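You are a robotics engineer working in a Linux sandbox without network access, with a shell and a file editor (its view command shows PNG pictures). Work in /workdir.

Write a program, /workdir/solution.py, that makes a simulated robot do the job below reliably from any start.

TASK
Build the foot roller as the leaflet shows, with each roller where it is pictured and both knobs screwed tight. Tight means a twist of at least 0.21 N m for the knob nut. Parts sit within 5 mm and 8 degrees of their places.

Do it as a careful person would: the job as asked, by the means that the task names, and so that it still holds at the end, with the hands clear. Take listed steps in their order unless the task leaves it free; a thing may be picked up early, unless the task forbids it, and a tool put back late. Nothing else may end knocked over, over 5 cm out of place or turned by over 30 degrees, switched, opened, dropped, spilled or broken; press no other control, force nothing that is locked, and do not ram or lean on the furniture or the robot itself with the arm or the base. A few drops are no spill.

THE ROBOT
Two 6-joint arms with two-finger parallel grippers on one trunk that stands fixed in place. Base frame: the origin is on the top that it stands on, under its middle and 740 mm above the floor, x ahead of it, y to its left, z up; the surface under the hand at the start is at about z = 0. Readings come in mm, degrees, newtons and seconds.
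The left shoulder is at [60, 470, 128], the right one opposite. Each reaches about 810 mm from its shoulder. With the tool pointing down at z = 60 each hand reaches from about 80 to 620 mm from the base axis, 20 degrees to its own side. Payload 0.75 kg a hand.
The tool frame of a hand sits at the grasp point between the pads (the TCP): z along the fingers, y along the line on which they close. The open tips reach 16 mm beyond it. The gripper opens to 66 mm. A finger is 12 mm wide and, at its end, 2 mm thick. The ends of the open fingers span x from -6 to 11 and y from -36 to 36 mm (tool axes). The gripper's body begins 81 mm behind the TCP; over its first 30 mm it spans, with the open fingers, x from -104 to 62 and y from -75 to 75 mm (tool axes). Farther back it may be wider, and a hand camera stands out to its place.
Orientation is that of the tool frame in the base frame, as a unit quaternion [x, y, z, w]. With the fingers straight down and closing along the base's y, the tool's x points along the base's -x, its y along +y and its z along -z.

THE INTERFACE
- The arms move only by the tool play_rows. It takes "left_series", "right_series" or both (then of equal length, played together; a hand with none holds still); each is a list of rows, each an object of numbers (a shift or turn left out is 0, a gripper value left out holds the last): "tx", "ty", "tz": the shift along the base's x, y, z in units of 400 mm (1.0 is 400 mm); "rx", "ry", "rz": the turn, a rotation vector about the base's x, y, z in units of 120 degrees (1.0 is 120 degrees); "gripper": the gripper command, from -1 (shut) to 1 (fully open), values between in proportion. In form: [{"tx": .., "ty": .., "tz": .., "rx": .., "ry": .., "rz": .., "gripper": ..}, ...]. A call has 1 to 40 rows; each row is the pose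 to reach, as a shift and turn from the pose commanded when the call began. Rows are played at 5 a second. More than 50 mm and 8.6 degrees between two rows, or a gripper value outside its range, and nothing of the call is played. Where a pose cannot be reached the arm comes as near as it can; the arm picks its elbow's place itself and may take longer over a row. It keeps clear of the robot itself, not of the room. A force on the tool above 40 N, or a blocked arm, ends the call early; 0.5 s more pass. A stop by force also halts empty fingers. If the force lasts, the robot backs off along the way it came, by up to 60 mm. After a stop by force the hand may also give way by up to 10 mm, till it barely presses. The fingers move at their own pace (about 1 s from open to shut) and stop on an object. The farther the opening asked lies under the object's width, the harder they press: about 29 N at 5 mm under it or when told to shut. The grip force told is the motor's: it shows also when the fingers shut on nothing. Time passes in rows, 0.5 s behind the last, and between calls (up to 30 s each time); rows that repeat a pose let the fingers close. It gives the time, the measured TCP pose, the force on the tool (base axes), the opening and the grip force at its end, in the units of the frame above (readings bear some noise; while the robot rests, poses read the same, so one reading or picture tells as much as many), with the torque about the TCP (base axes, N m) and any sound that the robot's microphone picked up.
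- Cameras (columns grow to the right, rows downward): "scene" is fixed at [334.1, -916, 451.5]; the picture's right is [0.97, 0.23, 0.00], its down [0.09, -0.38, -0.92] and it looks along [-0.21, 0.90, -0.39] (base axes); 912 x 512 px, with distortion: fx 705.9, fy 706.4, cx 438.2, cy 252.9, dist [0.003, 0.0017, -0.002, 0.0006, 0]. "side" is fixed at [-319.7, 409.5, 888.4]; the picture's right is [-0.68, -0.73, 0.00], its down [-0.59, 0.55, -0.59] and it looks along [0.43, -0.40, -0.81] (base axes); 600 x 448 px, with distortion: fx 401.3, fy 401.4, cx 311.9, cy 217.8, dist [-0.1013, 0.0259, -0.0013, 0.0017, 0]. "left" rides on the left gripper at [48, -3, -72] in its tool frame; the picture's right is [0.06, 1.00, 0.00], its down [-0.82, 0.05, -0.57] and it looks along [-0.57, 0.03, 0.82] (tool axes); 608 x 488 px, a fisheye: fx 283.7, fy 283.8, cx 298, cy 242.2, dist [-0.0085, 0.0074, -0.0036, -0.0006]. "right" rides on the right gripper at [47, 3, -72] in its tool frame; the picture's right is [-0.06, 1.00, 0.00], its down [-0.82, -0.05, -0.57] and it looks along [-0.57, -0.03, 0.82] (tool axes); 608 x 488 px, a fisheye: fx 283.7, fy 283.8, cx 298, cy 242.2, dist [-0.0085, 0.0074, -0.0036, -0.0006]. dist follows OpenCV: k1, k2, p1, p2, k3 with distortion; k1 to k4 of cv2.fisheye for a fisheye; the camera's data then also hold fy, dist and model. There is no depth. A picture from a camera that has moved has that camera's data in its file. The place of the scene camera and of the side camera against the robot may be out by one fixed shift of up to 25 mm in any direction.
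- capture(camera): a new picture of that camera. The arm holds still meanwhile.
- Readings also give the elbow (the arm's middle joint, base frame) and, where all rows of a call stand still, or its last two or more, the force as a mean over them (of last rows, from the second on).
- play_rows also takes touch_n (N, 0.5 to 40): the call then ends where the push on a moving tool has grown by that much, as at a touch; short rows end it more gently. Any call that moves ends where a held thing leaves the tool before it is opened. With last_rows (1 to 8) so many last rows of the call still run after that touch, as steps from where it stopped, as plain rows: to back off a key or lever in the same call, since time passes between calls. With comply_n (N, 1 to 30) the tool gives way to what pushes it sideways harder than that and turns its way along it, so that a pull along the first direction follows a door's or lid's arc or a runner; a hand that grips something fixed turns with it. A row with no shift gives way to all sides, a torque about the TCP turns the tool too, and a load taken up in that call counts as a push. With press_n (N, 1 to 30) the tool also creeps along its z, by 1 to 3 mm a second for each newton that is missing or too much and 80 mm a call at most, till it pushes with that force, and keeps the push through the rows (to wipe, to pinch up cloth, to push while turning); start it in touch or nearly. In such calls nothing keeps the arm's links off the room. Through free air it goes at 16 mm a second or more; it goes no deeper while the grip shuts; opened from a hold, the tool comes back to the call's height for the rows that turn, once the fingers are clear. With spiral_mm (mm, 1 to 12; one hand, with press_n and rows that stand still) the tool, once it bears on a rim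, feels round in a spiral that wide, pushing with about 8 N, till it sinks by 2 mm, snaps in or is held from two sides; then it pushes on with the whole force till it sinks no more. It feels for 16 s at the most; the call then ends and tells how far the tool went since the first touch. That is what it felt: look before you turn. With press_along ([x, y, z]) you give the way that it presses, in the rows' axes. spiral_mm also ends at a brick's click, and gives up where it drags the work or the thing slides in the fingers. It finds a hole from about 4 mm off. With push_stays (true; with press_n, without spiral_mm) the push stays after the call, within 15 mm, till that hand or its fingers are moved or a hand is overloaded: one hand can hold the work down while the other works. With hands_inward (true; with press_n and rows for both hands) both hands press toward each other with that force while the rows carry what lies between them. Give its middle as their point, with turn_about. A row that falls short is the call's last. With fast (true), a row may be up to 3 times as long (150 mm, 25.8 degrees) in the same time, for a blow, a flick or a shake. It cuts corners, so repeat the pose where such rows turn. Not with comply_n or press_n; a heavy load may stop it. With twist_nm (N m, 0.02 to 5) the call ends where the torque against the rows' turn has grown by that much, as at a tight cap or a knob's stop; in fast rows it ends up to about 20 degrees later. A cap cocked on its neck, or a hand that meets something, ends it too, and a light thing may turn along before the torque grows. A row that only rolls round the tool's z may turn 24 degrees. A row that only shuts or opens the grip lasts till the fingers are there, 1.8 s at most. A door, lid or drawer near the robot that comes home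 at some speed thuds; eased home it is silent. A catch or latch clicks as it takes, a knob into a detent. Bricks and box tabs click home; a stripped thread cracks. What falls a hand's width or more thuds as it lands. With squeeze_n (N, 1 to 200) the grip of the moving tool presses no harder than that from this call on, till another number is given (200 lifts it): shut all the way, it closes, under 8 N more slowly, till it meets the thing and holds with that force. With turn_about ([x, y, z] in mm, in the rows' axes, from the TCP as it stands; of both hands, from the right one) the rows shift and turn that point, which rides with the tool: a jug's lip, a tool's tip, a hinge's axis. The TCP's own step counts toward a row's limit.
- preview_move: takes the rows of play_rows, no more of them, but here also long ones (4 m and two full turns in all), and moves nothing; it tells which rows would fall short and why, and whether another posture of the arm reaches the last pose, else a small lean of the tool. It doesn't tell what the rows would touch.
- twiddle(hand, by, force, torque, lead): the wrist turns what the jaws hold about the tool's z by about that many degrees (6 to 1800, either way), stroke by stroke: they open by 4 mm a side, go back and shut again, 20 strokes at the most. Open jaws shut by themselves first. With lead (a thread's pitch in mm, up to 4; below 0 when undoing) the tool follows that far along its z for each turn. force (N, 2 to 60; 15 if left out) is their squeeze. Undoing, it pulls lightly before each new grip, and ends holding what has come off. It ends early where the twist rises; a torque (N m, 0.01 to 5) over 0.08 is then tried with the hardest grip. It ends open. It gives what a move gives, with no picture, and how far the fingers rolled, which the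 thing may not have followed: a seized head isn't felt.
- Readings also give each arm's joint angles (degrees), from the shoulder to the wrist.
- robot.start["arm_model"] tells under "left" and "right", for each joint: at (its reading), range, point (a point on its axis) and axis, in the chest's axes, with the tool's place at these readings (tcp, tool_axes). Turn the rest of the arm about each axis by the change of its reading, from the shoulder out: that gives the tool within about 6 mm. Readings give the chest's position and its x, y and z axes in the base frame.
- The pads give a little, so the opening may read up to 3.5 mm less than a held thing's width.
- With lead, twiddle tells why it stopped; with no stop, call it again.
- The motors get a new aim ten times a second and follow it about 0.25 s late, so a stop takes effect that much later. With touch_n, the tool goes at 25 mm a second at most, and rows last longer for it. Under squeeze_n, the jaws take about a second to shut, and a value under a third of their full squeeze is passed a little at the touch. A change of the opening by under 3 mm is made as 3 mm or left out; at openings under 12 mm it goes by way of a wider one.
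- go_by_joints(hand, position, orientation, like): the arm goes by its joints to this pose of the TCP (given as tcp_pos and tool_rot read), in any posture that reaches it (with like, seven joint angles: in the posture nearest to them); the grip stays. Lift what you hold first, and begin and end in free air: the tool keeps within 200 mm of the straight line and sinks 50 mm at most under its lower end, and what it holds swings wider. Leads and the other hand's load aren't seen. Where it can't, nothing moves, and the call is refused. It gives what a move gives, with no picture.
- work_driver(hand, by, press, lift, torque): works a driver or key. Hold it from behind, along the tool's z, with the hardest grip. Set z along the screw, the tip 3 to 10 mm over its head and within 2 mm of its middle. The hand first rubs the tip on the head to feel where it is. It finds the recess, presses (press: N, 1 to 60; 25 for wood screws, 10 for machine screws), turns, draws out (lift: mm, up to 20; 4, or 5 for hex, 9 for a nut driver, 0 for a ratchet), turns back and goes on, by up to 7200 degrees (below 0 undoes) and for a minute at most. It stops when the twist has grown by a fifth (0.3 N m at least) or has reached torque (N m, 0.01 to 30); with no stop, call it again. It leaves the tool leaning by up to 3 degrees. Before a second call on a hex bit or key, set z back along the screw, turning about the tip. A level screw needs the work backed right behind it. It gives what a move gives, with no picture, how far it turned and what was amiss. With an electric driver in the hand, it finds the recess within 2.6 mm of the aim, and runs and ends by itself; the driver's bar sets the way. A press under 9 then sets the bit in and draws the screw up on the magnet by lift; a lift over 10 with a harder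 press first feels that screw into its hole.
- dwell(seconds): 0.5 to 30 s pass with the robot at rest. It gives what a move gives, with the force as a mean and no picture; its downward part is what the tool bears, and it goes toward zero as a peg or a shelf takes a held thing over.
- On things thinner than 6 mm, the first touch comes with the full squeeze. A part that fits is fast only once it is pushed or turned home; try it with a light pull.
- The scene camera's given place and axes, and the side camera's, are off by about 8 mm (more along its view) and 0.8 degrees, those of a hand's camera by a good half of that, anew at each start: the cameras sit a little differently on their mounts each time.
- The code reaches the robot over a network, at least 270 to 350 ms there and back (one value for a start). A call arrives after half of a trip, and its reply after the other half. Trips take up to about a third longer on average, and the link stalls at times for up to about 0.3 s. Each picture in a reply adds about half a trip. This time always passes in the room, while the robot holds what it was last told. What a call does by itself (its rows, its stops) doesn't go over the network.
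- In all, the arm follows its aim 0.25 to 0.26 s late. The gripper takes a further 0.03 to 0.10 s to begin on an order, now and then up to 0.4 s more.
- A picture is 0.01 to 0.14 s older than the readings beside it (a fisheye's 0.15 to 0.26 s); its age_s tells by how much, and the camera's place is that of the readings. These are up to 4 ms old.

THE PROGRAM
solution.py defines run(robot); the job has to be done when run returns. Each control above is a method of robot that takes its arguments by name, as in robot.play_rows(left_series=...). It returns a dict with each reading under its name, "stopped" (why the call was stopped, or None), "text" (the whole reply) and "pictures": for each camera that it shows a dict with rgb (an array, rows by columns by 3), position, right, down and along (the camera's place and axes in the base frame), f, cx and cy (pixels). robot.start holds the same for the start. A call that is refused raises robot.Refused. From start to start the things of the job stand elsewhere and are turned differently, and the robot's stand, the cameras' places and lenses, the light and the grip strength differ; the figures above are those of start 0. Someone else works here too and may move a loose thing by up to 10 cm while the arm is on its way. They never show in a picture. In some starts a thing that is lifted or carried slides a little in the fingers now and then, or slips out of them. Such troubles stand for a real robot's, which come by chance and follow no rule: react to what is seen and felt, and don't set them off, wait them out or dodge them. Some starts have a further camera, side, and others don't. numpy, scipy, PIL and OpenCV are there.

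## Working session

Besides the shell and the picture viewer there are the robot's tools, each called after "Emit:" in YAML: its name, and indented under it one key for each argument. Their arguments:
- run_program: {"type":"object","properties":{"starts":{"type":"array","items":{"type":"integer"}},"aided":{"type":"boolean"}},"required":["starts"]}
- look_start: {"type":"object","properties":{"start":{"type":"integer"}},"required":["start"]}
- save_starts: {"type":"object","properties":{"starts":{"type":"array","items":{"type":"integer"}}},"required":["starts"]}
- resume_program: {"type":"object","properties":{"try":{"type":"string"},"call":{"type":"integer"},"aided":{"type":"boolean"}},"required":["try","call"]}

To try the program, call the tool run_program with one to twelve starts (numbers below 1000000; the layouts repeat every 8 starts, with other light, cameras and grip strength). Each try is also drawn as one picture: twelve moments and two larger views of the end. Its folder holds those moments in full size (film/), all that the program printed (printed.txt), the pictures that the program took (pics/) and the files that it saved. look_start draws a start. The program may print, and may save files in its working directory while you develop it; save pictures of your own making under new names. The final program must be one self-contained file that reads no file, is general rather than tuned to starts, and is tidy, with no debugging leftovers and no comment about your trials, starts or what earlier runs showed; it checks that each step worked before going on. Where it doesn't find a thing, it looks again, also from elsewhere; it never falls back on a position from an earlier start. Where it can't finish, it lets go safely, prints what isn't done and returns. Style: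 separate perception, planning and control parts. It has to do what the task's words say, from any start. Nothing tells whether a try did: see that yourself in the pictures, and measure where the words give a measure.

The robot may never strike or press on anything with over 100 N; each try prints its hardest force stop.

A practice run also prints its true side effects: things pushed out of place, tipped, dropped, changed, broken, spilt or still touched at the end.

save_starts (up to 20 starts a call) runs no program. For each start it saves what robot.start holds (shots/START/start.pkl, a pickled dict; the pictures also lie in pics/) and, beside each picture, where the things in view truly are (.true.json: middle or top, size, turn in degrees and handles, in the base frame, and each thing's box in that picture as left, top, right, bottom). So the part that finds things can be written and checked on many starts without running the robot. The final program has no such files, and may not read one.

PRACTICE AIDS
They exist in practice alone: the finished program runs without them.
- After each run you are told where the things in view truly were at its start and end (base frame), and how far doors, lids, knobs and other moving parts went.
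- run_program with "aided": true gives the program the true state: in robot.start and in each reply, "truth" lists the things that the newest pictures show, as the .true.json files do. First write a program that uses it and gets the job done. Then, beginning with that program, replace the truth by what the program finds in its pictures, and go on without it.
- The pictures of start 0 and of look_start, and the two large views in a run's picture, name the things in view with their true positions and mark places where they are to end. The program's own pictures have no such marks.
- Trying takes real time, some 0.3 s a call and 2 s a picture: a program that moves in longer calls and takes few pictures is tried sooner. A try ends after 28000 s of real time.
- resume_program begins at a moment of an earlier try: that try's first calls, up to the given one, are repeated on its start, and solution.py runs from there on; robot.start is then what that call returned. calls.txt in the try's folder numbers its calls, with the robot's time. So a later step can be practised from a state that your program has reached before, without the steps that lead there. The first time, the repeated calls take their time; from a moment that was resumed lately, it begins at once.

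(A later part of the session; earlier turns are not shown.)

```bash
cd /workdir; python3 -m pip list 2>/dev/null | head -50; python3 --version; which gcc g++ cc; cat > /tmp/a.py <<'E'
import json,glob,pickle
for i in range(16):
    s=pickle.load(open(f'shots/{i}/start.pkl','rb'))
    print('==',i,list(s['pictures']),s['left_tcp_pos'],s['right_tcp_pos'],s['chest position'])
    for c,p in s['pictures'].items(): print('   ',c,p['rgb'].shape,p['position'],p['f'],p['cx'],p['cy'],p['model'],p['dist'])
    th={}
    for f in glob.glob(f'shots/{i}/pics/*.true.json'):
        for t in json.load(open(f))['things']:
            th[(t['name'],tuple(t['centre']))]=t
    if i<9:
      for k in sorted(th): print('  ',k,th[k]['size'],th[k]['yaw'],th[k]['tilt'],{a:b for a,b in th[k].items() if a not in('name','centre','size','yaw','tilt','box','foot_top_z')})
E
python3 /tmp/a.py
python3 -c "
from PIL import Image
for n,(w,h) in (('scene',(912,512)),):
    im=Image.new('RGB',(w*2,h*4))
    for i in range(8):
        a=Image.open(f'shots/{i}/pics/000_{n}.png'); im.paste(a,((i%2)*w,(i//2)*h))
    im.save('/tmp/scene.png')
"
```

```text
Python 3.13.15
== 0 ['scene', 'right', 'left', 'side'] [327.2, 260.4, 242.1] [396.1, -470.9, 237.8] [-0.1, -0.1, 128.1]
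    scene (512, 912, 3) [ 334.1 -916.   451.5] 705.9 438.2 252.9 radial [ 0.003   0.0017 -0.002   0.0006  0.    ]
    right (488, 608, 3) [ 350.9 -467.1  310.1] 283.7 298.0 242.2 fisheye [-0.0085  0.0074 -0.0036 -0.0006]
    left (488, 608, 3) [278.9 257.4 314.4] 283.7 298.0 242.2 fisheye [-0.0085  0.0074 -0.0036 -0.0006]
    side (448, 600, 3) [-319.7  409.5  888.4] 401.3 311.9 217.8 radial [-0.1013  0.0259 -0.0013  0.0017  0.    ]
   ('axle', (241.0, 144.0, 73.0)) [12.0, 12.0, 136.0] -93.0 0 {}
   ('axle', (243.0, 190.0, 73.0)) [12.0, 12.0, 136.0] -93.0 0 {}
   ('axle', (246.0, 236.0, 73.0)) [12.0, 12.0, 136.0] -93.0 0 {}
   ('knob nut', (85.0, 124.0, 13.0)) [32.0, 32.0, 25.0] -99.0 0 {}
   ('knobbed roller', (-3.0, -111.0, 14.0)) [37.0, 37.0, 27.0] -110.0 0 {}
   ('knobbed roller', (82.0, -229.0, 14.0)) [37.0, 37.0, 27.0] -119.0 0 {}
   ('knobbed roller', (92.0, -164.0, 14.0)) [37.0, 37.0, 27.0] -81.0 0 {}
   ('knobbed roller', (166.0, -262.0, 14.0)) [37.0, 37.0, 27.0] -77.0 0 {}
   ('long roller', (43.0, 339.0, 27.0)) [37.0, 37.0, 54.0] -101.0 0 {}
   ('long roller', (114.0, -348.0, 27.0)) [37.0, 37.0, 54.0] -71.0 0 {}
   ('ribbed roller', (10.0, 141.0, 14.0)) [37.0, 37.0, 27.0] -88.0 0 {}
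   ('ribbed roller', (102.0, 240.0, 14.0)) [37.0, 37.0, 27.0] -54.0 0 {}
   ('ribbed roller', (164.0, 285.0, 14.0)) [37.0, 37.0, 27.0] -89.0 0 {}
   ('ribbed roller', (170.0, 184.0, 14.0)) [37.0, 37.0, 27.0] -79.0 0 {}
   ('roller frame', (173.0, -23.0, 82.0)) [230.0, 48.0, 163.0] -96.0 0 {}
   ('top cheek', (232.0, -293.0, 10.0)) [230.0, 48.0, 20.0] -92.0 0 {}
== 1 ['scene', 'right', 'left', 'side'] [285.8, 209.1, 296.7] [288.9, -26.4, 239.5] [0.1, 0.0, 128.0]
    scene (512, 912, 3) [ -564.8 -1027.    524.3] 707.3 438.2 252.9 radial [ 0.003   0.0017 -0.002   0.0006  0.    ]
    right (488, 608, 3) [241.5 -24.2 311.4] 283.7 298.0 242.2 fisheye [-0.0085  0.0074 -0.0036 -0.0006]
    left (488, 608, 3) [239.3 207.  369. ] 283.7 298.0 242.2 fisheye [-0.0085  0.0074 -0.0036 -0.0006]
    side (448, 600, 3) [-275.7   49.2 1378. ] 560.3 311.9 217.8 radial [-0.1013  0.0259 -0.0013  0.0017  0.    ]
   ('axle', (225.0, 248.0, 73.0)) [12.0, 12.0, 136.0] -98.0 0 {}
   ('axle', (231.0, 294.0, 73.0)) [12.0, 12.0, 136.0] -98.0 0 {}
   ('axle', (237.0, 339.0, 73.0)) [12.0, 12.0, 136.0] -98.0 0 {}
   ('knob nut', (113.0, -35.0, 13.0)) [32.0, 32.0, 25.0] -118.0 0 {}
   ('knobbed roller', (-2.0, -149.0, 14.0)) [37.0, 37.0, 27.0] -118.0 0 {}
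   ('knobbed roller', (35.0, -233.0, 14.0)) [37.0, 37.0, 27.0] -58.0 0 {}
   ('knobbed roller', (94.0, -118.0, 14.0)) [37.0, 37.0, 27.0] -103.0 0 {}
   ('knobbed roller', (145.0, -241.0, 14.0)) [37.0, 37.0, 27.0] -78.0 0 {}
   ('long roller', (140.0, 319.0, 27.0)) [37.0, 37.0, 54.0] -57.0 0 {}
   ('long roller', (169.0, -348.0, 27.0)) [37.0, 37.0, 54.0] -63.0 0 {}
   ('ribbed roller', (-8.0, 230.0, 14.0)) [37.0, 37.0, 27.0] -88.0 0 {}
   ('ribbed roller', (75.0, 195.0, 14.0)) [37.0, 37.0, 27.0] -129.0 0 {}
   ('ribbed roller', (78.0, 128.0, 14.0)) [37.0, 37.0, 27.0] -73.0 0 {}
   ('ribbed roller', (262.0, 82.0, 14.0)) [37.0, 37.0, 27.0] -77.0 0 {}
   ('roller frame', (189.0, 16.0, 82.0)) [230.0, 48.0, 163.0] -87.0 0 {}
   ('top cheek', (273.0, -295.0, 10.0)) [230.0, 48.0, 20.0] -109.0 0 {}
== 2 ['scene', 'right', 'left', 'side'] [288.1, 33.7, 239.4] [428.6, -365.8, 241.7] [0.1, 0.0, 127.9]
    scene (512, 912, 3) [1062.9  821.7  383.3] 707.3 438.2 252.9 radial [ 0.003   0.0017 -0.002   0.0006  0.    ]
    right (488, 608, 3) [ 380.6 -363.   313.9] 283.7 298.0 242.2 fisheye [-0.0085  0.0074 -0.0036 -0.0006]
    left (488, 608, 3) [242.2  29.9 311.5] 283.7 298.0 242.2 fisheye [-0.0085  0.0074 -0.0036 -0.0006]
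    side (448, 600, 3) [  79.9 -147.2 1043.8] 498.4 311.9 217.8 radial [-0.1013  0.0259 -0.0013  0.0017  0.    ]
   ('axle', (69.0, -228.0, 73.0)) [12.0, 12.0, 136.0] 92.0 0 {}
   ('axle', (70.0, -274.0, 73.0)) [12.0, 12.0, 136.0] 92.0 0 {}
   ('axle', (71.0, -320.0, 73.0)) [12.0, 12.0, 136.0] 92.0 0 {}
   ('knob nut', (243.0, -98.0, 13.0)) [32.0, 32.0, 25.0] 113.0 0 {}
   ('knobbed roller', (145.0, 189.0, 14.0)) [37.0, 37.0, 27.0] 95.0 0 {}
   ('knobbed roller', (171.0, 262.0, 14.0)) [37.0, 37.0, 27.0] 99.0 0 {}
   ('knobbed roller', (223.0, 136.0, 14.0)) [37.0, 37.0, 27.0] 97.0 0 {}
   ('knobbed roller', (289.0, 87.0, 14.0)) [37.0, 37.0, 27.0] 93.0 0 {}
   ('long roller', (150.0, -343.0, 27.0)) [37.0, 37.0, 54.0] 81.0 0 {}
   ('long roller', (176.0, 360.0, 27.0)) [37.0, 37.0, 54.0] 108.0 0 {}
   ('ribbed roller', (3.0, -165.0, 14.0)) [37.0, 37.0, 27.0] 82.0 0 {}
   ('ribbed roller', (181.0, -266.0, 14.0)) [37.0, 37.0, 27.0] 110.0 0 {}
   ('ribbed roller', (256.0, -167.0, 14.0)) [37.0, 37.0, 27.0] 70.0 0 {}
   ('ribbed roller', (270.0, -236.0, 14.0)) [37.0, 37.0, 27.0] 69.0 0 {}
   ('roller frame', (165.0, -18.0, 82.0)) [230.0, 48.0, 163.0] 97.0 0 {}
   ('top cheek', (52.0, 199.0, 10.0)) [230.0, 48.0, 20.0] 102.0 0 {}
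== 3 ['scene', 'right', 'left', 'side'] [407.5, 313.7, 242.3] [396.0, -470.6, 237.5] [0.2, -0.0, 128.0]
    scene (512, 912, 3) [-561.3  476.2  540.5] 707.3 438.2 252.9 radial [ 0.003   0.0017 -0.002   0.0006  0.    ]
    right (488, 608, 3) [ 349.1 -466.1  309.5] 283.7 298.0 242.2 fisheye [-0.0085  0.0074 -0.0036 -0.0006]
    left (488, 608, 3) [359.9 309.7 314.6] 283.7 298.0 242.2 fisheye [-0.0085  0.0074 -0.0036 -0.0006]
    side (448, 600, 3) [-140.1   91.9 1074.2] 523.4 311.9 217.8 radial [-0.1013  0.0259 -0.0013  0.0017  0.    ]
   ('axle', (319.0, 178.0, 73.0)) [12.0, 12.0, 136.0] -120.0 0 {}
   ('axle', (342.0, 218.0, 73.0)) [12.0, 12.0, 136.0] -120.0 0 {}
   ('axle', (365.0, 258.0, 73.0)) [12.0, 12.0, 136.0] -120.0 0 {}
   ('knob nut', (52.0, 96.0, 13.0)) [32.0, 32.0, 25.0] -72.0 0 {}
   ('knobbed roller', (26.0, -177.0, 14.0)) [37.0, 37.0, 27.0] -77.0 0 {}
   ('knobbed roller', (93.0, -185.0, 14.0)) [37.0, 37.0, 27.0] -115.0 0 {}
   ('knobbed roller', (104.0, -277.0, 14.0)) [37.0, 37.0, 27.0] -89.0 0 {}
   ('knobbed roller', (166.0, -213.0, 14.0)) [37.0, 37.0, 27.0] -90.0 0 {}
   ('long roller', (71.0, -347.0, 27.0)) [37.0, 37.0, 54.0] -86.0 0 {}
   ('long roller', (221.0, 367.0, 27.0)) [37.0, 37.0, 54.0] -57.0 0 {}
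   ('ribbed roller', (58.0, 176.0, 14.0)) [37.0, 37.0, 27.0] -101.0 0 {}
   ('ribbed roller', (84.0, 286.0, 14.0)) [37.0, 37.0, 27.0] -92.0 0 {}
   ('ribbed roller', (146.0, 269.0, 14.0)) [37.0, 37.0, 27.0] -122.0 0 {}
   ('ribbed roller', (232.0, 171.0, 14.0)) [37.0, 37.0, 27.0] -84.0 0 {}
   ('roller frame', (158.0, 7.0, 82.0)) [230.0, 48.0, 163.0] -111.0 0 {}
   ('top cheek', (263.0, -290.0, 10.0)) [230.0, 48.0, 20.0] -97.0 0 {}
== 4 ['scene', 'right', 'left', 'side'] [284.5, 211.2, 297.4] [396.9, -469.5, 293.6] [-0.0, -0.0, 128.0]
    scene (512, 912, 3) [-461.4  532.9  567.4] 695.0 438.2 252.9 radial [ 0.003   0.0017 -0.002   0.0006  0.    ]
    right (488, 608, 3) [ 349.3 -467.6  365.7] 283.7 298.0 242.2 fisheye [-0.0085  0.0074 -0.0036 -0.0006]
    left (488, 608, 3) [238.3 208.1 369.5] 283.7 298.0 242.2 fisheye [-0.0085  0.0074 -0.0036 -0.0006]
    side (448, 600, 3) [ -59.7 -304.3 1051.5] 466.5 311.9 217.8 radial [-0.1013  0.0259 -0.0013  0.0017  0.    ]
   ('axle', (310.0, 184.0, 73.0)) [12.0, 12.0, 136.0] -126.0 0 {}
   ('axle', (337.0, 222.0, 73.0)) [12.0, 12.0, 136.0] -126.0 0 {}
   ('axle', (363.0, 259.0, 73.0)) [12.0, 12.0, 136.0] -126.0 0 {}
   ('knob nut', (73.0, 116.0, 13.0)) [32.0, 32.0, 25.0] -59.0 0 {}
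   ('knobbed roller', (63.0, -186.0, 14.0)) [37.0, 37.0, 27.0] -123.0 0 {}
   ('knobbed roller', (87.0, -109.0, 14.0)) [37.0, 37.0, 27.0] -105.0 0 {}
   ('knobbed roller', (151.0, -177.0, 14.0)) [37.0, 37.0, 27.0] -102.0 0 {}
   ('knobbed roller', (157.0, -253.0, 14.0)) [37.0, 37.0, 27.0] -69.0 0 {}
   ('long roller', (149.0, -368.0, 27.0)) [37.0, 37.0, 54.0] -104.0 0 {}
   ('long roller', (157.0, 360.0, 27.0)) [37.0, 37.0, 54.0] -119.0 0 {}
   ('ribbed roller', (26.0, 184.0, 14.0)) [37.0, 37.0, 27.0] -68.0 0 {}
   ('ribbed roller', (30.0, 258.0, 14.0)) [37.0, 37.0, 27.0] -78.0 0 {}
   ('ribbed roller', (214.0, 207.0, 14.0)) [37.0, 37.0, 27.0] -103.0 0 {}
   ('ribbed roller', (295.0, 55.0, 14.0)) [37.0, 37.0, 27.0] -59.0 0 {}
   ('roller frame', (188.0, 21.0, 82.0)) [230.0, 48.0, 163.0] -86.0 0 {}
   ('top cheek', (231.0, -260.0, 10.0)) [230.0, 48.0, 20.0] -94.0 0 {}
== 5 ['scene', 'right', 'left', 'side'] [348.9, 62.0, 239.9] [380.4, -281.7, 262.9] [-0.2, -0.0, 128.0]
    scene (512, 912, 3) [561.2 771.9 406.6] 707.3 438.2 252.9 radial [ 0.003   0.0017 -0.002   0.0006  0.    ]
    right (488, 608, 3) [ 333.6 -279.9  335.1] 283.7 298.0 242.2 fisheye [-0.0085  0.0074 -0.0036 -0.0006]
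    left (488, 608, 3) [302.6  59.7 312.2] 283.7 298.0 242.2 fisheye [-0.0085  0.0074 -0.0036 -0.0006]
    side (448, 600, 3) [ 460.5  -38.5 1400.4] 560.3 311.9 217.8 radial [-0.1013  0.0259 -0.0013  0.0017  0.    ]
   ('axle', (-20.0, -223.0, 73.0)) [12.0, 12.0, 136.0] 78.0 0 {}
   ('axle', (-11.0, -178.0, 73.0)) [12.0, 12.0, 136.0] 78.0 0 {}
   ('axle', (-1.0, -133.0, 73.0)) [12.0, 12.0, 136.0] 78.0 0 {}
   ('knob nut', (282.0, -63.0, 13.0)) [32.0, 32.0, 25.0] 129.0 0 {}
   ('knobbed roller', (139.0, 232.0, 14.0)) [37.0, 37.0, 27.0] 114.0 0 {}
   ('knobbed roller', (152.0, 159.0, 14.0)) [37.0, 37.0, 27.0] 90.0 0 {}
   ('knobbed roller', (235.0, 187.0, 14.0)) [37.0, 37.0, 27.0] 76.0 0 {}
   ('knobbed roller', (331.0, 193.0, 14.0)) [37.0, 37.0, 27.0] 122.0 0 {}
   ('long roller', (236.0, 313.0, 27.0)) [37.0, 37.0, 54.0] 62.0 0 {}
   ('long roller', (261.0, -329.0, 27.0)) [37.0, 37.0, 54.0] 60.0 0 {}
   ('ribbed roller', (69.0, -107.0, 14.0)) [37.0, 37.0, 27.0] 71.0 0 {}
   ('ribbed roller', (81.0, -271.0, 14.0)) [37.0, 37.0, 27.0] 94.0 0 {}
   ('ribbed roller', (204.0, -226.0, 14.0)) [37.0, 37.0, 27.0] 104.0 0 {}
   ('ribbed roller', (252.0, -128.0, 14.0)) [37.0, 37.0, 27.0] 68.0 0 {}
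   ('roller frame', (170.0, -9.0, 82.0)) [230.0, 48.0, 163.0] 100.0 0 {}
   ('top cheek', (-2.0, 230.0, 10.0)) [230.0, 48.0, 20.0] 75.0 0 {}
== 6 ['scene', 'right', 'left', 'side'] [261.1, 327.0, 360.3] [395.7, -470.0, 204.7] [-0.0, -0.2, 127.8]
    scene (512, 912, 3) [-793.6 -812.2  514. ] 707.3 438.2 252.9 radial [ 0.003   0.0017 -0.002   0.0006  0.    ]
    right (488, 608, 3) [ 349.5 -466.2  276.9] 283.7 298.0 242.2 fisheye [-0.0085  0.0074 -0.0036 -0.0006]
    left (488, 608, 3) [213.5 323.9 432.6] 283.7 298.0 242.2 fisheye [-0.0085  0.0074 -0.0036 -0.0006]
    side (448, 600, 3) [-150.2  230.5 1062.7] 462.6 311.9 217.8 radial [-0.1013  0.0259 -0.0013  0.0017  0.    ]
   ('axle', (266.0, 297.0, 73.0)) [12.0, 12.0, 136.0] -91.0 0 {}
   ('axle', (266.0, 343.0, 73.0)) [12.0, 12.0, 136.0] -91.0 0 {}
   ('axle', (267.0, 389.0, 73.0)) [12.0, 12.0, 136.0] -91.0 0 {}
   ('knob nut', (58.0, 155.0, 13.0)) [32.0, 32.0, 25.0] -108.0 0 {}
   ('knobbed roller', (91.0, -107.0, 14.0)) [37.0, 37.0, 27.0] -122.0 0 {}
   ('knobbed roller', (100.0, 23.0, 14.0)) [37.0, 37.0, 27.0] -58.0 0 {}
   ('knobbed roller', (166.0, -174.0, 14.0)) [37.0, 37.0, 27.0] -103.0 0 {}
   ('knobbed roller', (175.0, -93.0, 14.0)) [37.0, 37.0, 27.0] -83.0 0 {}
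   ('long roller', (58.0, -243.0, 27.0)) [37.0, 37.0, 54.0] -70.0 0 {}
   ('long roller', (234.0, 458.0, 27.0)) [37.0, 37.0, 54.0] -113.0 0 {}
   ('ribbed roller', (-22.0, 168.0, 14.0)) [37.0, 37.0, 27.0] -113.0 0 {}
   ('ribbed roller', (76.0, 345.0, 14.0)) [37.0, 37.0, 27.0] -110.0 0 {}
   ('ribbed roller', (163.0, 231.0, 14.0)) [37.0, 37.0, 27.0] -107.0 0 {}
   ('ribbed roller', (185.0, 296.0, 14.0)) [37.0, 37.0, 27.0] -68.0 0 {}
   ('roller frame', (183.0, 72.0, 82.0)) [230.0, 48.0, 163.0] -91.0 0 {}
   ('top cheek', (262.0, -185.0, 10.0)) [230.0, 48.0, 20.0] -86.0 0 {}
== 7 ['scene', 'right', 'left', 'side'] [341.7, 241.7, 242.2] [348.5, -65.0, 239.4] [0.1, 0.0, 128.0]
    scene (512, 912, 3) [-349.8 -669.8  358.6] 693.6 438.2 252.9 radial [ 0.003   0.0017 -0.002   0.0006  0.    ]
    right (488, 608, 3) [300.1 -61.6 311.7] 283.7 298.0 242.2 fisheye [-0.0085  0.0074 -0.0036 -0.0006]
    left (488, 608, 3) [295.5 238.1 314.3] 283.7 298.0 242.2 fisheye [-0.0085  0.0074 -0.0036 -0.0006]
    side (448, 600, 3) [ -29.1  -38.1 1028.5] 476.0 311.9 217.8 radial [-0.1013  0.0259 -0.0013  0.0017  0.    ]
   ('axle', (286.0, 194.0, 73.0)) [12.0, 12.0, 136.0] -89.0 0 {}
   ('axle', (287.0, 148.0, 73.0)) [12.0, 12.0, 136.0] -89.0 0 {}
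   ('axle', (288.0, 102.0, 73.0)) [12.0, 12.0, 136.0] -89.0 0 {}
   ('knob nut', (27.0, 93.0, 13.0)) [32.0, 32.0, 25.0] -84.0 0 {}
   ('knobbed roller', (50.0, -114.0, 14.0)) [37.0, 37.0, 27.0] -53.0 0 {}
   ('knobbed roller', (51.0, -253.0, 14.0)) [37.0, 37.0, 27.0] -112.0 0 {}
   ('knobbed roller', (158.0, -214.0, 14.0)) [37.0, 37.0, 27.0] -70.0 0 {}
   ('knobbed roller', (289.0, -62.0, 14.0)) [37.0, 37.0, 27.0] -72.0 0 {}
   ('long roller', (70.0, -322.0, 27.0)) [37.0, 37.0, 54.0] -64.0 0 {}
   ('long roller', (250.0, 354.0, 27.0)) [37.0, 37.0, 54.0] -93.0 0 {}
   ('ribbed roller', (34.0, 199.0, 14.0)) [37.0, 37.0, 27.0] -93.0 0 {}
   ('ribbed roller', (64.0, 278.0, 14.0)) [37.0, 37.0, 27.0] -74.0 0 {}
   ('ribbed roller', (112.0, 155.0, 14.0)) [37.0, 37.0, 27.0] -79.0 0 {}
   ('ribbed roller', (177.0, 229.0, 14.0)) [37.0, 37.0, 27.0] -107.0 0 {}
   ('roller frame', (194.0, 5.0, 82.0)) [230.0, 48.0, 163.0] -92.0 0 {}
   ('top cheek', (248.0, -280.0, 10.0)) [230.0, 48.0, 20.0] -94.0 0 {}
== 8 ['scene', 'right', 'left', 'side'] [324.0, 264.8, 291.9] [397.0, -470.7, 286.9] [0.0, 0.0, 128.0]
    scene (512, 912, 3) [-485.3 -743.1  452.4] 690.1 438.2 252.9 radial [ 0.003   0.0017 -0.002   0.0006  0.    ]
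    right (488, 608, 3) [ 348.6 -468.4  359.4] 283.7 298.0 242.2 fisheye [-0.0085  0.0074 -0.0036 -0.0006]
    left (488, 608, 3) [278.  261.  363.9] 283.7 298.0 242.2 fisheye [-0.0085  0.0074 -0.0036 -0.0006]
    side (448, 600, 3) [-122.1 -351.9 1058.4] 471.8 311.9 217.8 radial [-0.1013  0.0259 -0.0013  0.0017  0.    ]
   ('axle', (241.0, 144.0, 73.0)) [12.0, 12.0, 136.0] -93.0 0 {}
   ('axle', (243.0, 190.0, 73.0)) [12.0, 12.0, 136.0] -93.0 0 {}
   ('axle', (246.0, 236.0, 73.0)) [12.0, 12.0, 136.0] -93.0 0 {}
   ('knob nut', (85.0, 124.0, 13.0)) [32.0, 32.0, 25.0] -99.0 0 {}
   ('knobbed roller', (-3.0, -111.0, 14.0)) [37.0, 37.0, 27.0] -110.0 0 {}
   ('knobbed roller', (82.0, -229.0, 14.0)) [37.0, 37.0, 27.0] -119.0 0 {}
   ('knobbed roller', (92.0, -164.0, 14.0)) [37.0, 37.0, 27.0] -81.0 0 {}
   ('knobbed roller', (166.0, -262.0, 14.0)) [37.0, 37.0, 27.0] -77.0 0 {}
   ('long roller', (43.0, 339.0, 27.0)) [37.0, 37.0, 54.0] -101.0 0 {}
   ('long roller', (114.0, -348.0, 27.0)) [37.0, 37.0, 54.0] -71.0 0 {}
   ('ribbed roller', (10.0, 141.0, 14.0)) [37.0, 37.0, 27.0] -88.0 0 {}
   ('ribbed roller', (102.0, 240.0, 14.0)) [37.0, 37.0, 27.0] -54.0 0 {}
   ('ribbed roller', (164.0, 285.0, 14.0)) [37.0, 37.0, 27.0] -89.0 0 {}
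   ('ribbed roller', (170.0, 184.0, 14.0)) [37.0, 37.0, 27.0] -79.0 0 {}
   ('roller frame', (173.0, -23.0, 82.0)) [230.0, 48.0, 163.0] -96.0 0 {}
   ('top cheek', (232.0, -293.0, 10.0)) [230.0, 48.0, 20.0] -92.0 0 {}
== 9 ['scene', 'right', 'left', 'side'] [305.3, 180.4, 293.0] [346.0, -75.3, 239.5] [0.0, -0.1, 128.1]
    scene (512, 912, 3) [-513.5  525.4  519.6] 707.3 438.2 252.9 radial [ 0.003   0.0017 -0.002   0.0006  0.    ]
    right (488, 608, 3) [297.6 -72.3 311.7] 283.7 298.0 242.2 fisheye [-0.0085  0.0074 -0.0036 -0.0006]
    left (488, 608, 3) [259.2 176.9 365. ] 283.7 298.0 242.2 fisheye [-0.0085  0.0074 -0.0036 -0.0006]
    side (448, 600, 3) [ -97.1 -134.4 1061.4] 491.6 311.9 217.8 radial [-0.1013  0.0259 -0.0013  0.0017  0.    ]
== 10 ['scene', 'right', 'left', 'side'] [351.4, 48.2, 238.9] [353.5, -328.9, 287.6] [0.1, 0.0, 128.0]
    scene (512, 912, 3) [ 634.3 -629.1  495.1] 685.8 438.2 252.9 radial [ 0.003   0.0017 -0.002   0.0006  0.    ]
    right (488, 608, 3) [ 307.6 -324.8  359.5] 283.7 298.0 242.2 fisheye [-0.0085  0.0074 -0.0036 -0.0006]
    left (488, 608, 3) [303.4  44.5 311.2] 283.7 298.0 242.2 fisheye [-0.0085  0.0074 -0.0036 -0.0006]
    side (448, 600, 3) [ 612.3  773.9 1000. ] 560.3 311.9 217.8 radial [-0.1013  0.0259 -0.0013  0.0017  0.    ]
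== 11 ['scene', 'right', 'left', 'side'] [352.2, 225.3, 242.0] [396.0, -470.7, 237.2] [0.0, -0.1, 128.0]
    scene (512, 912, 3) [-533.2  585.1  410.5] 707.3 438.2 252.9 radial [ 0.003   0.0017 -0.002   0.0006  0.    ]
    right (488, 608, 3) [ 350.5 -468.2  309.5] 283.7 298.0 242.2 fisheye [-0.0085  0.0074 -0.0036 -0.0006]
    left (488, 608, 3) [304.7 223.  314.2] 283.7 298.0 242.2 fisheye [-0.0085  0.0074 -0.0036 -0.0006]
    side (448, 600, 3) [ -97.   -34.  1100.4] 470.0 311.9 217.8 radial [-0.1013  0.0259 -0.0013  0.0017  0.    ]
== 12 ['scene', 'right', 'left', 'side'] [294.6, 296.9, 332.8] [300.2, -469.5, 326.4] [-0.0, -0.2, 127.9]
    scene (512, 912, 3) [-507.6  472.3  513.1] 707.3 438.2 252.9 radial [ 0.003   0.0017 -0.002   0.0006  0.    ]
    right (488, 608, 3) [ 254.  -467.5  398.3] 283.7 298.0 242.2 fisheye [-0.0085  0.0074 -0.0036 -0.0006]
    left (488, 608, 3) [247.3 294.7 405.1] 283.7 298.0 242.2 fisheye [-0.0085  0.0074 -0.0036 -0.0006]
    side (448, 600, 3) [-106.8 -185.6 1037.2] 438.4 311.9 217.8 radial [-0.1013  0.0259 -0.0013  0.0017  0.    ]
== 13 ['scene', 'right', 'left', 'side'] [347.7, 69.8, 240.3] [352.6, -225.8, 242.1] [0.3, -0.1, 127.9]
    scene (512, 912, 3) [903.8 928.7 582.3] 707.3 438.2 252.9 radial [ 0.003   0.0017 -0.002   0.0006  0.    ]
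    right (488, 608, 3) [ 305.2 -223.8  314.1] 283.7 298.0 242.2 fisheye [-0.0085  0.0074 -0.0036 -0.0006]
    left (488, 608, 3) [301.5  67.  312.4] 283.7 298.0 242.2 fisheye [-0.0085  0.0074 -0.0036 -0.0006]
    side (448, 600, 3) [ 410.     5.6 1053.4] 521.0 311.9 217.8 radial [-0.1013  0.0259 -0.0013  0.0017  0.    ]
== 14 ['scene', 'right', 'left', 'side'] [265.3, 402.6, 287.8] [395.7, -469.6, 204.8] [0.0, 0.1, 128.0]
    scene (512, 912, 3) [-394.  -735.1  394.5] 707.3 438.2 252.9 radial [ 0.003   0.0017 -0.002   0.0006  0.    ]
    right (488, 608, 3) [ 348.2 -468.   276.8] 283.7 298.0 242.2 fisheye [-0.0085  0.0074 -0.0036 -0.0006]
    left (488, 608, 3) [218.9 400.2 359.6] 283.7 298.0 242.2 fisheye [-0.0085  0.0074 -0.0036 -0.0006]
    side (448, 600, 3) [ -72.3  286.8 1070.7] 471.0 311.9 217.8 radial [-0.1013  0.0259 -0.0013  0.0017  0.    ]
== 15 ['scene', 'right', 'left', 'side'] [294.7, 197.3, 278.0] [337.3, -107.1, 240.1] [-0.1, 0.1, 128.0]
    scene (512, 912, 3) [-637.6 -768.7  672.3] 707.3 438.2 252.9 radial [ 0.003   0.0017 -0.002   0.0006  0.    ]
    right (488, 608, 3) [ 289.  -103.3  312.1] 283.7 298.0 242.2 fisheye [-0.0085  0.0074 -0.0036 -0.0006]
    left (488, 608, 3) [248.5 193.2 349.9] 283.7 298.0 242.2 fisheye [-0.0085  0.0074 -0.0036 -0.0006]
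    side (448, 600, 3) [-218.   139.6 1328.4] 560.3 311.9 217.8 radial [-0.1013  0.0259 -0.0013  0.0017  0.    ]which: no gcc in (/usr/local/sbin:/usr/local/bin:/usr/sbin:/usr/bin:/sbin:/bin)
which: no g++ in (/usr/local/sbin:/usr/local/bin:/usr/sbin:/usr/bin:/sbin:/bin)
which: no cc in (/usr/local/sbin:/usr/local/bin:/usr/sbin:/usr/bin:/sbin:/bin)
```

View /tmp/scene.png

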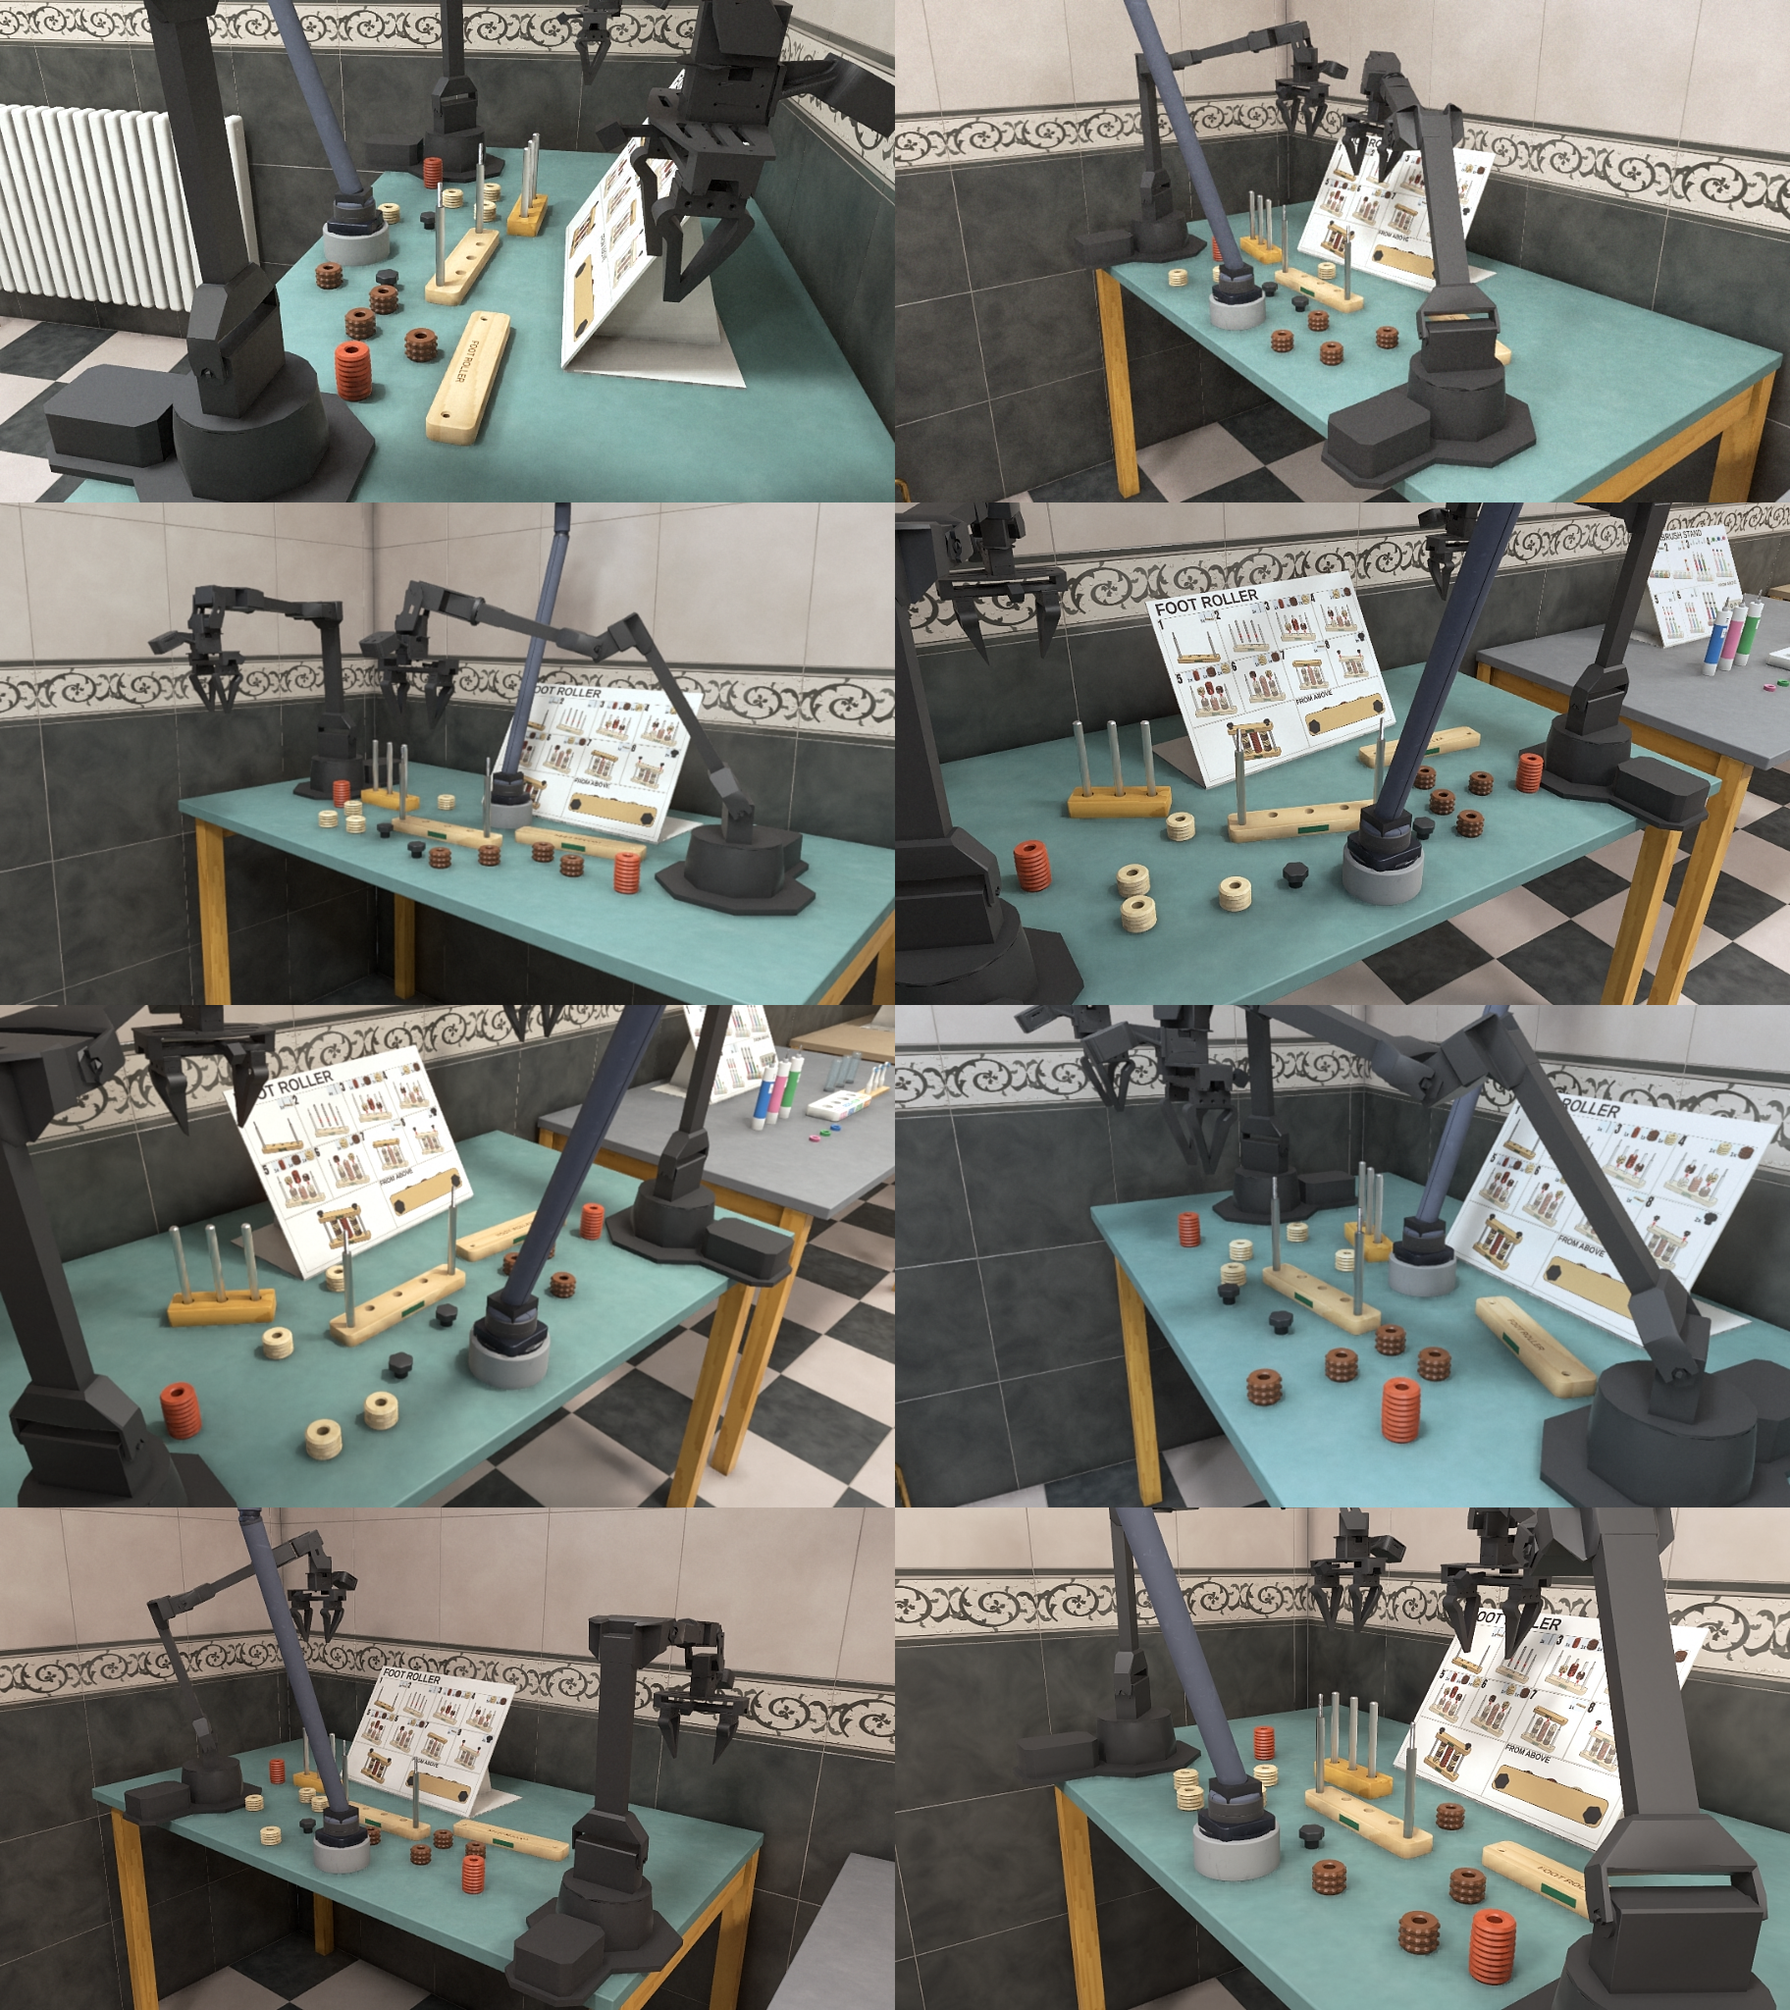

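```bash
cd /workdir; python3 -c "
from PIL import Image
for n,(w,h) in (('side',(600,448)),('left',(608,488)),('right',(608,488))):
    im=Image.new('RGB',(w*3,h*3))
    for i in range(9):
        a=Image.open(f'shots/{i}/pics/000_{n}.png'); im.paste(a,((i%3)*w,(i//3)*h))
    im.save(f'/tmp/{n}.png')
a=Image.open('shots/3/pics/000_scene.png').crop((240,50,540,300)).resize((1500,1250),Image.LANCZOS); a.save('/tmp/c.png')
"
```

```text
(no output)
```

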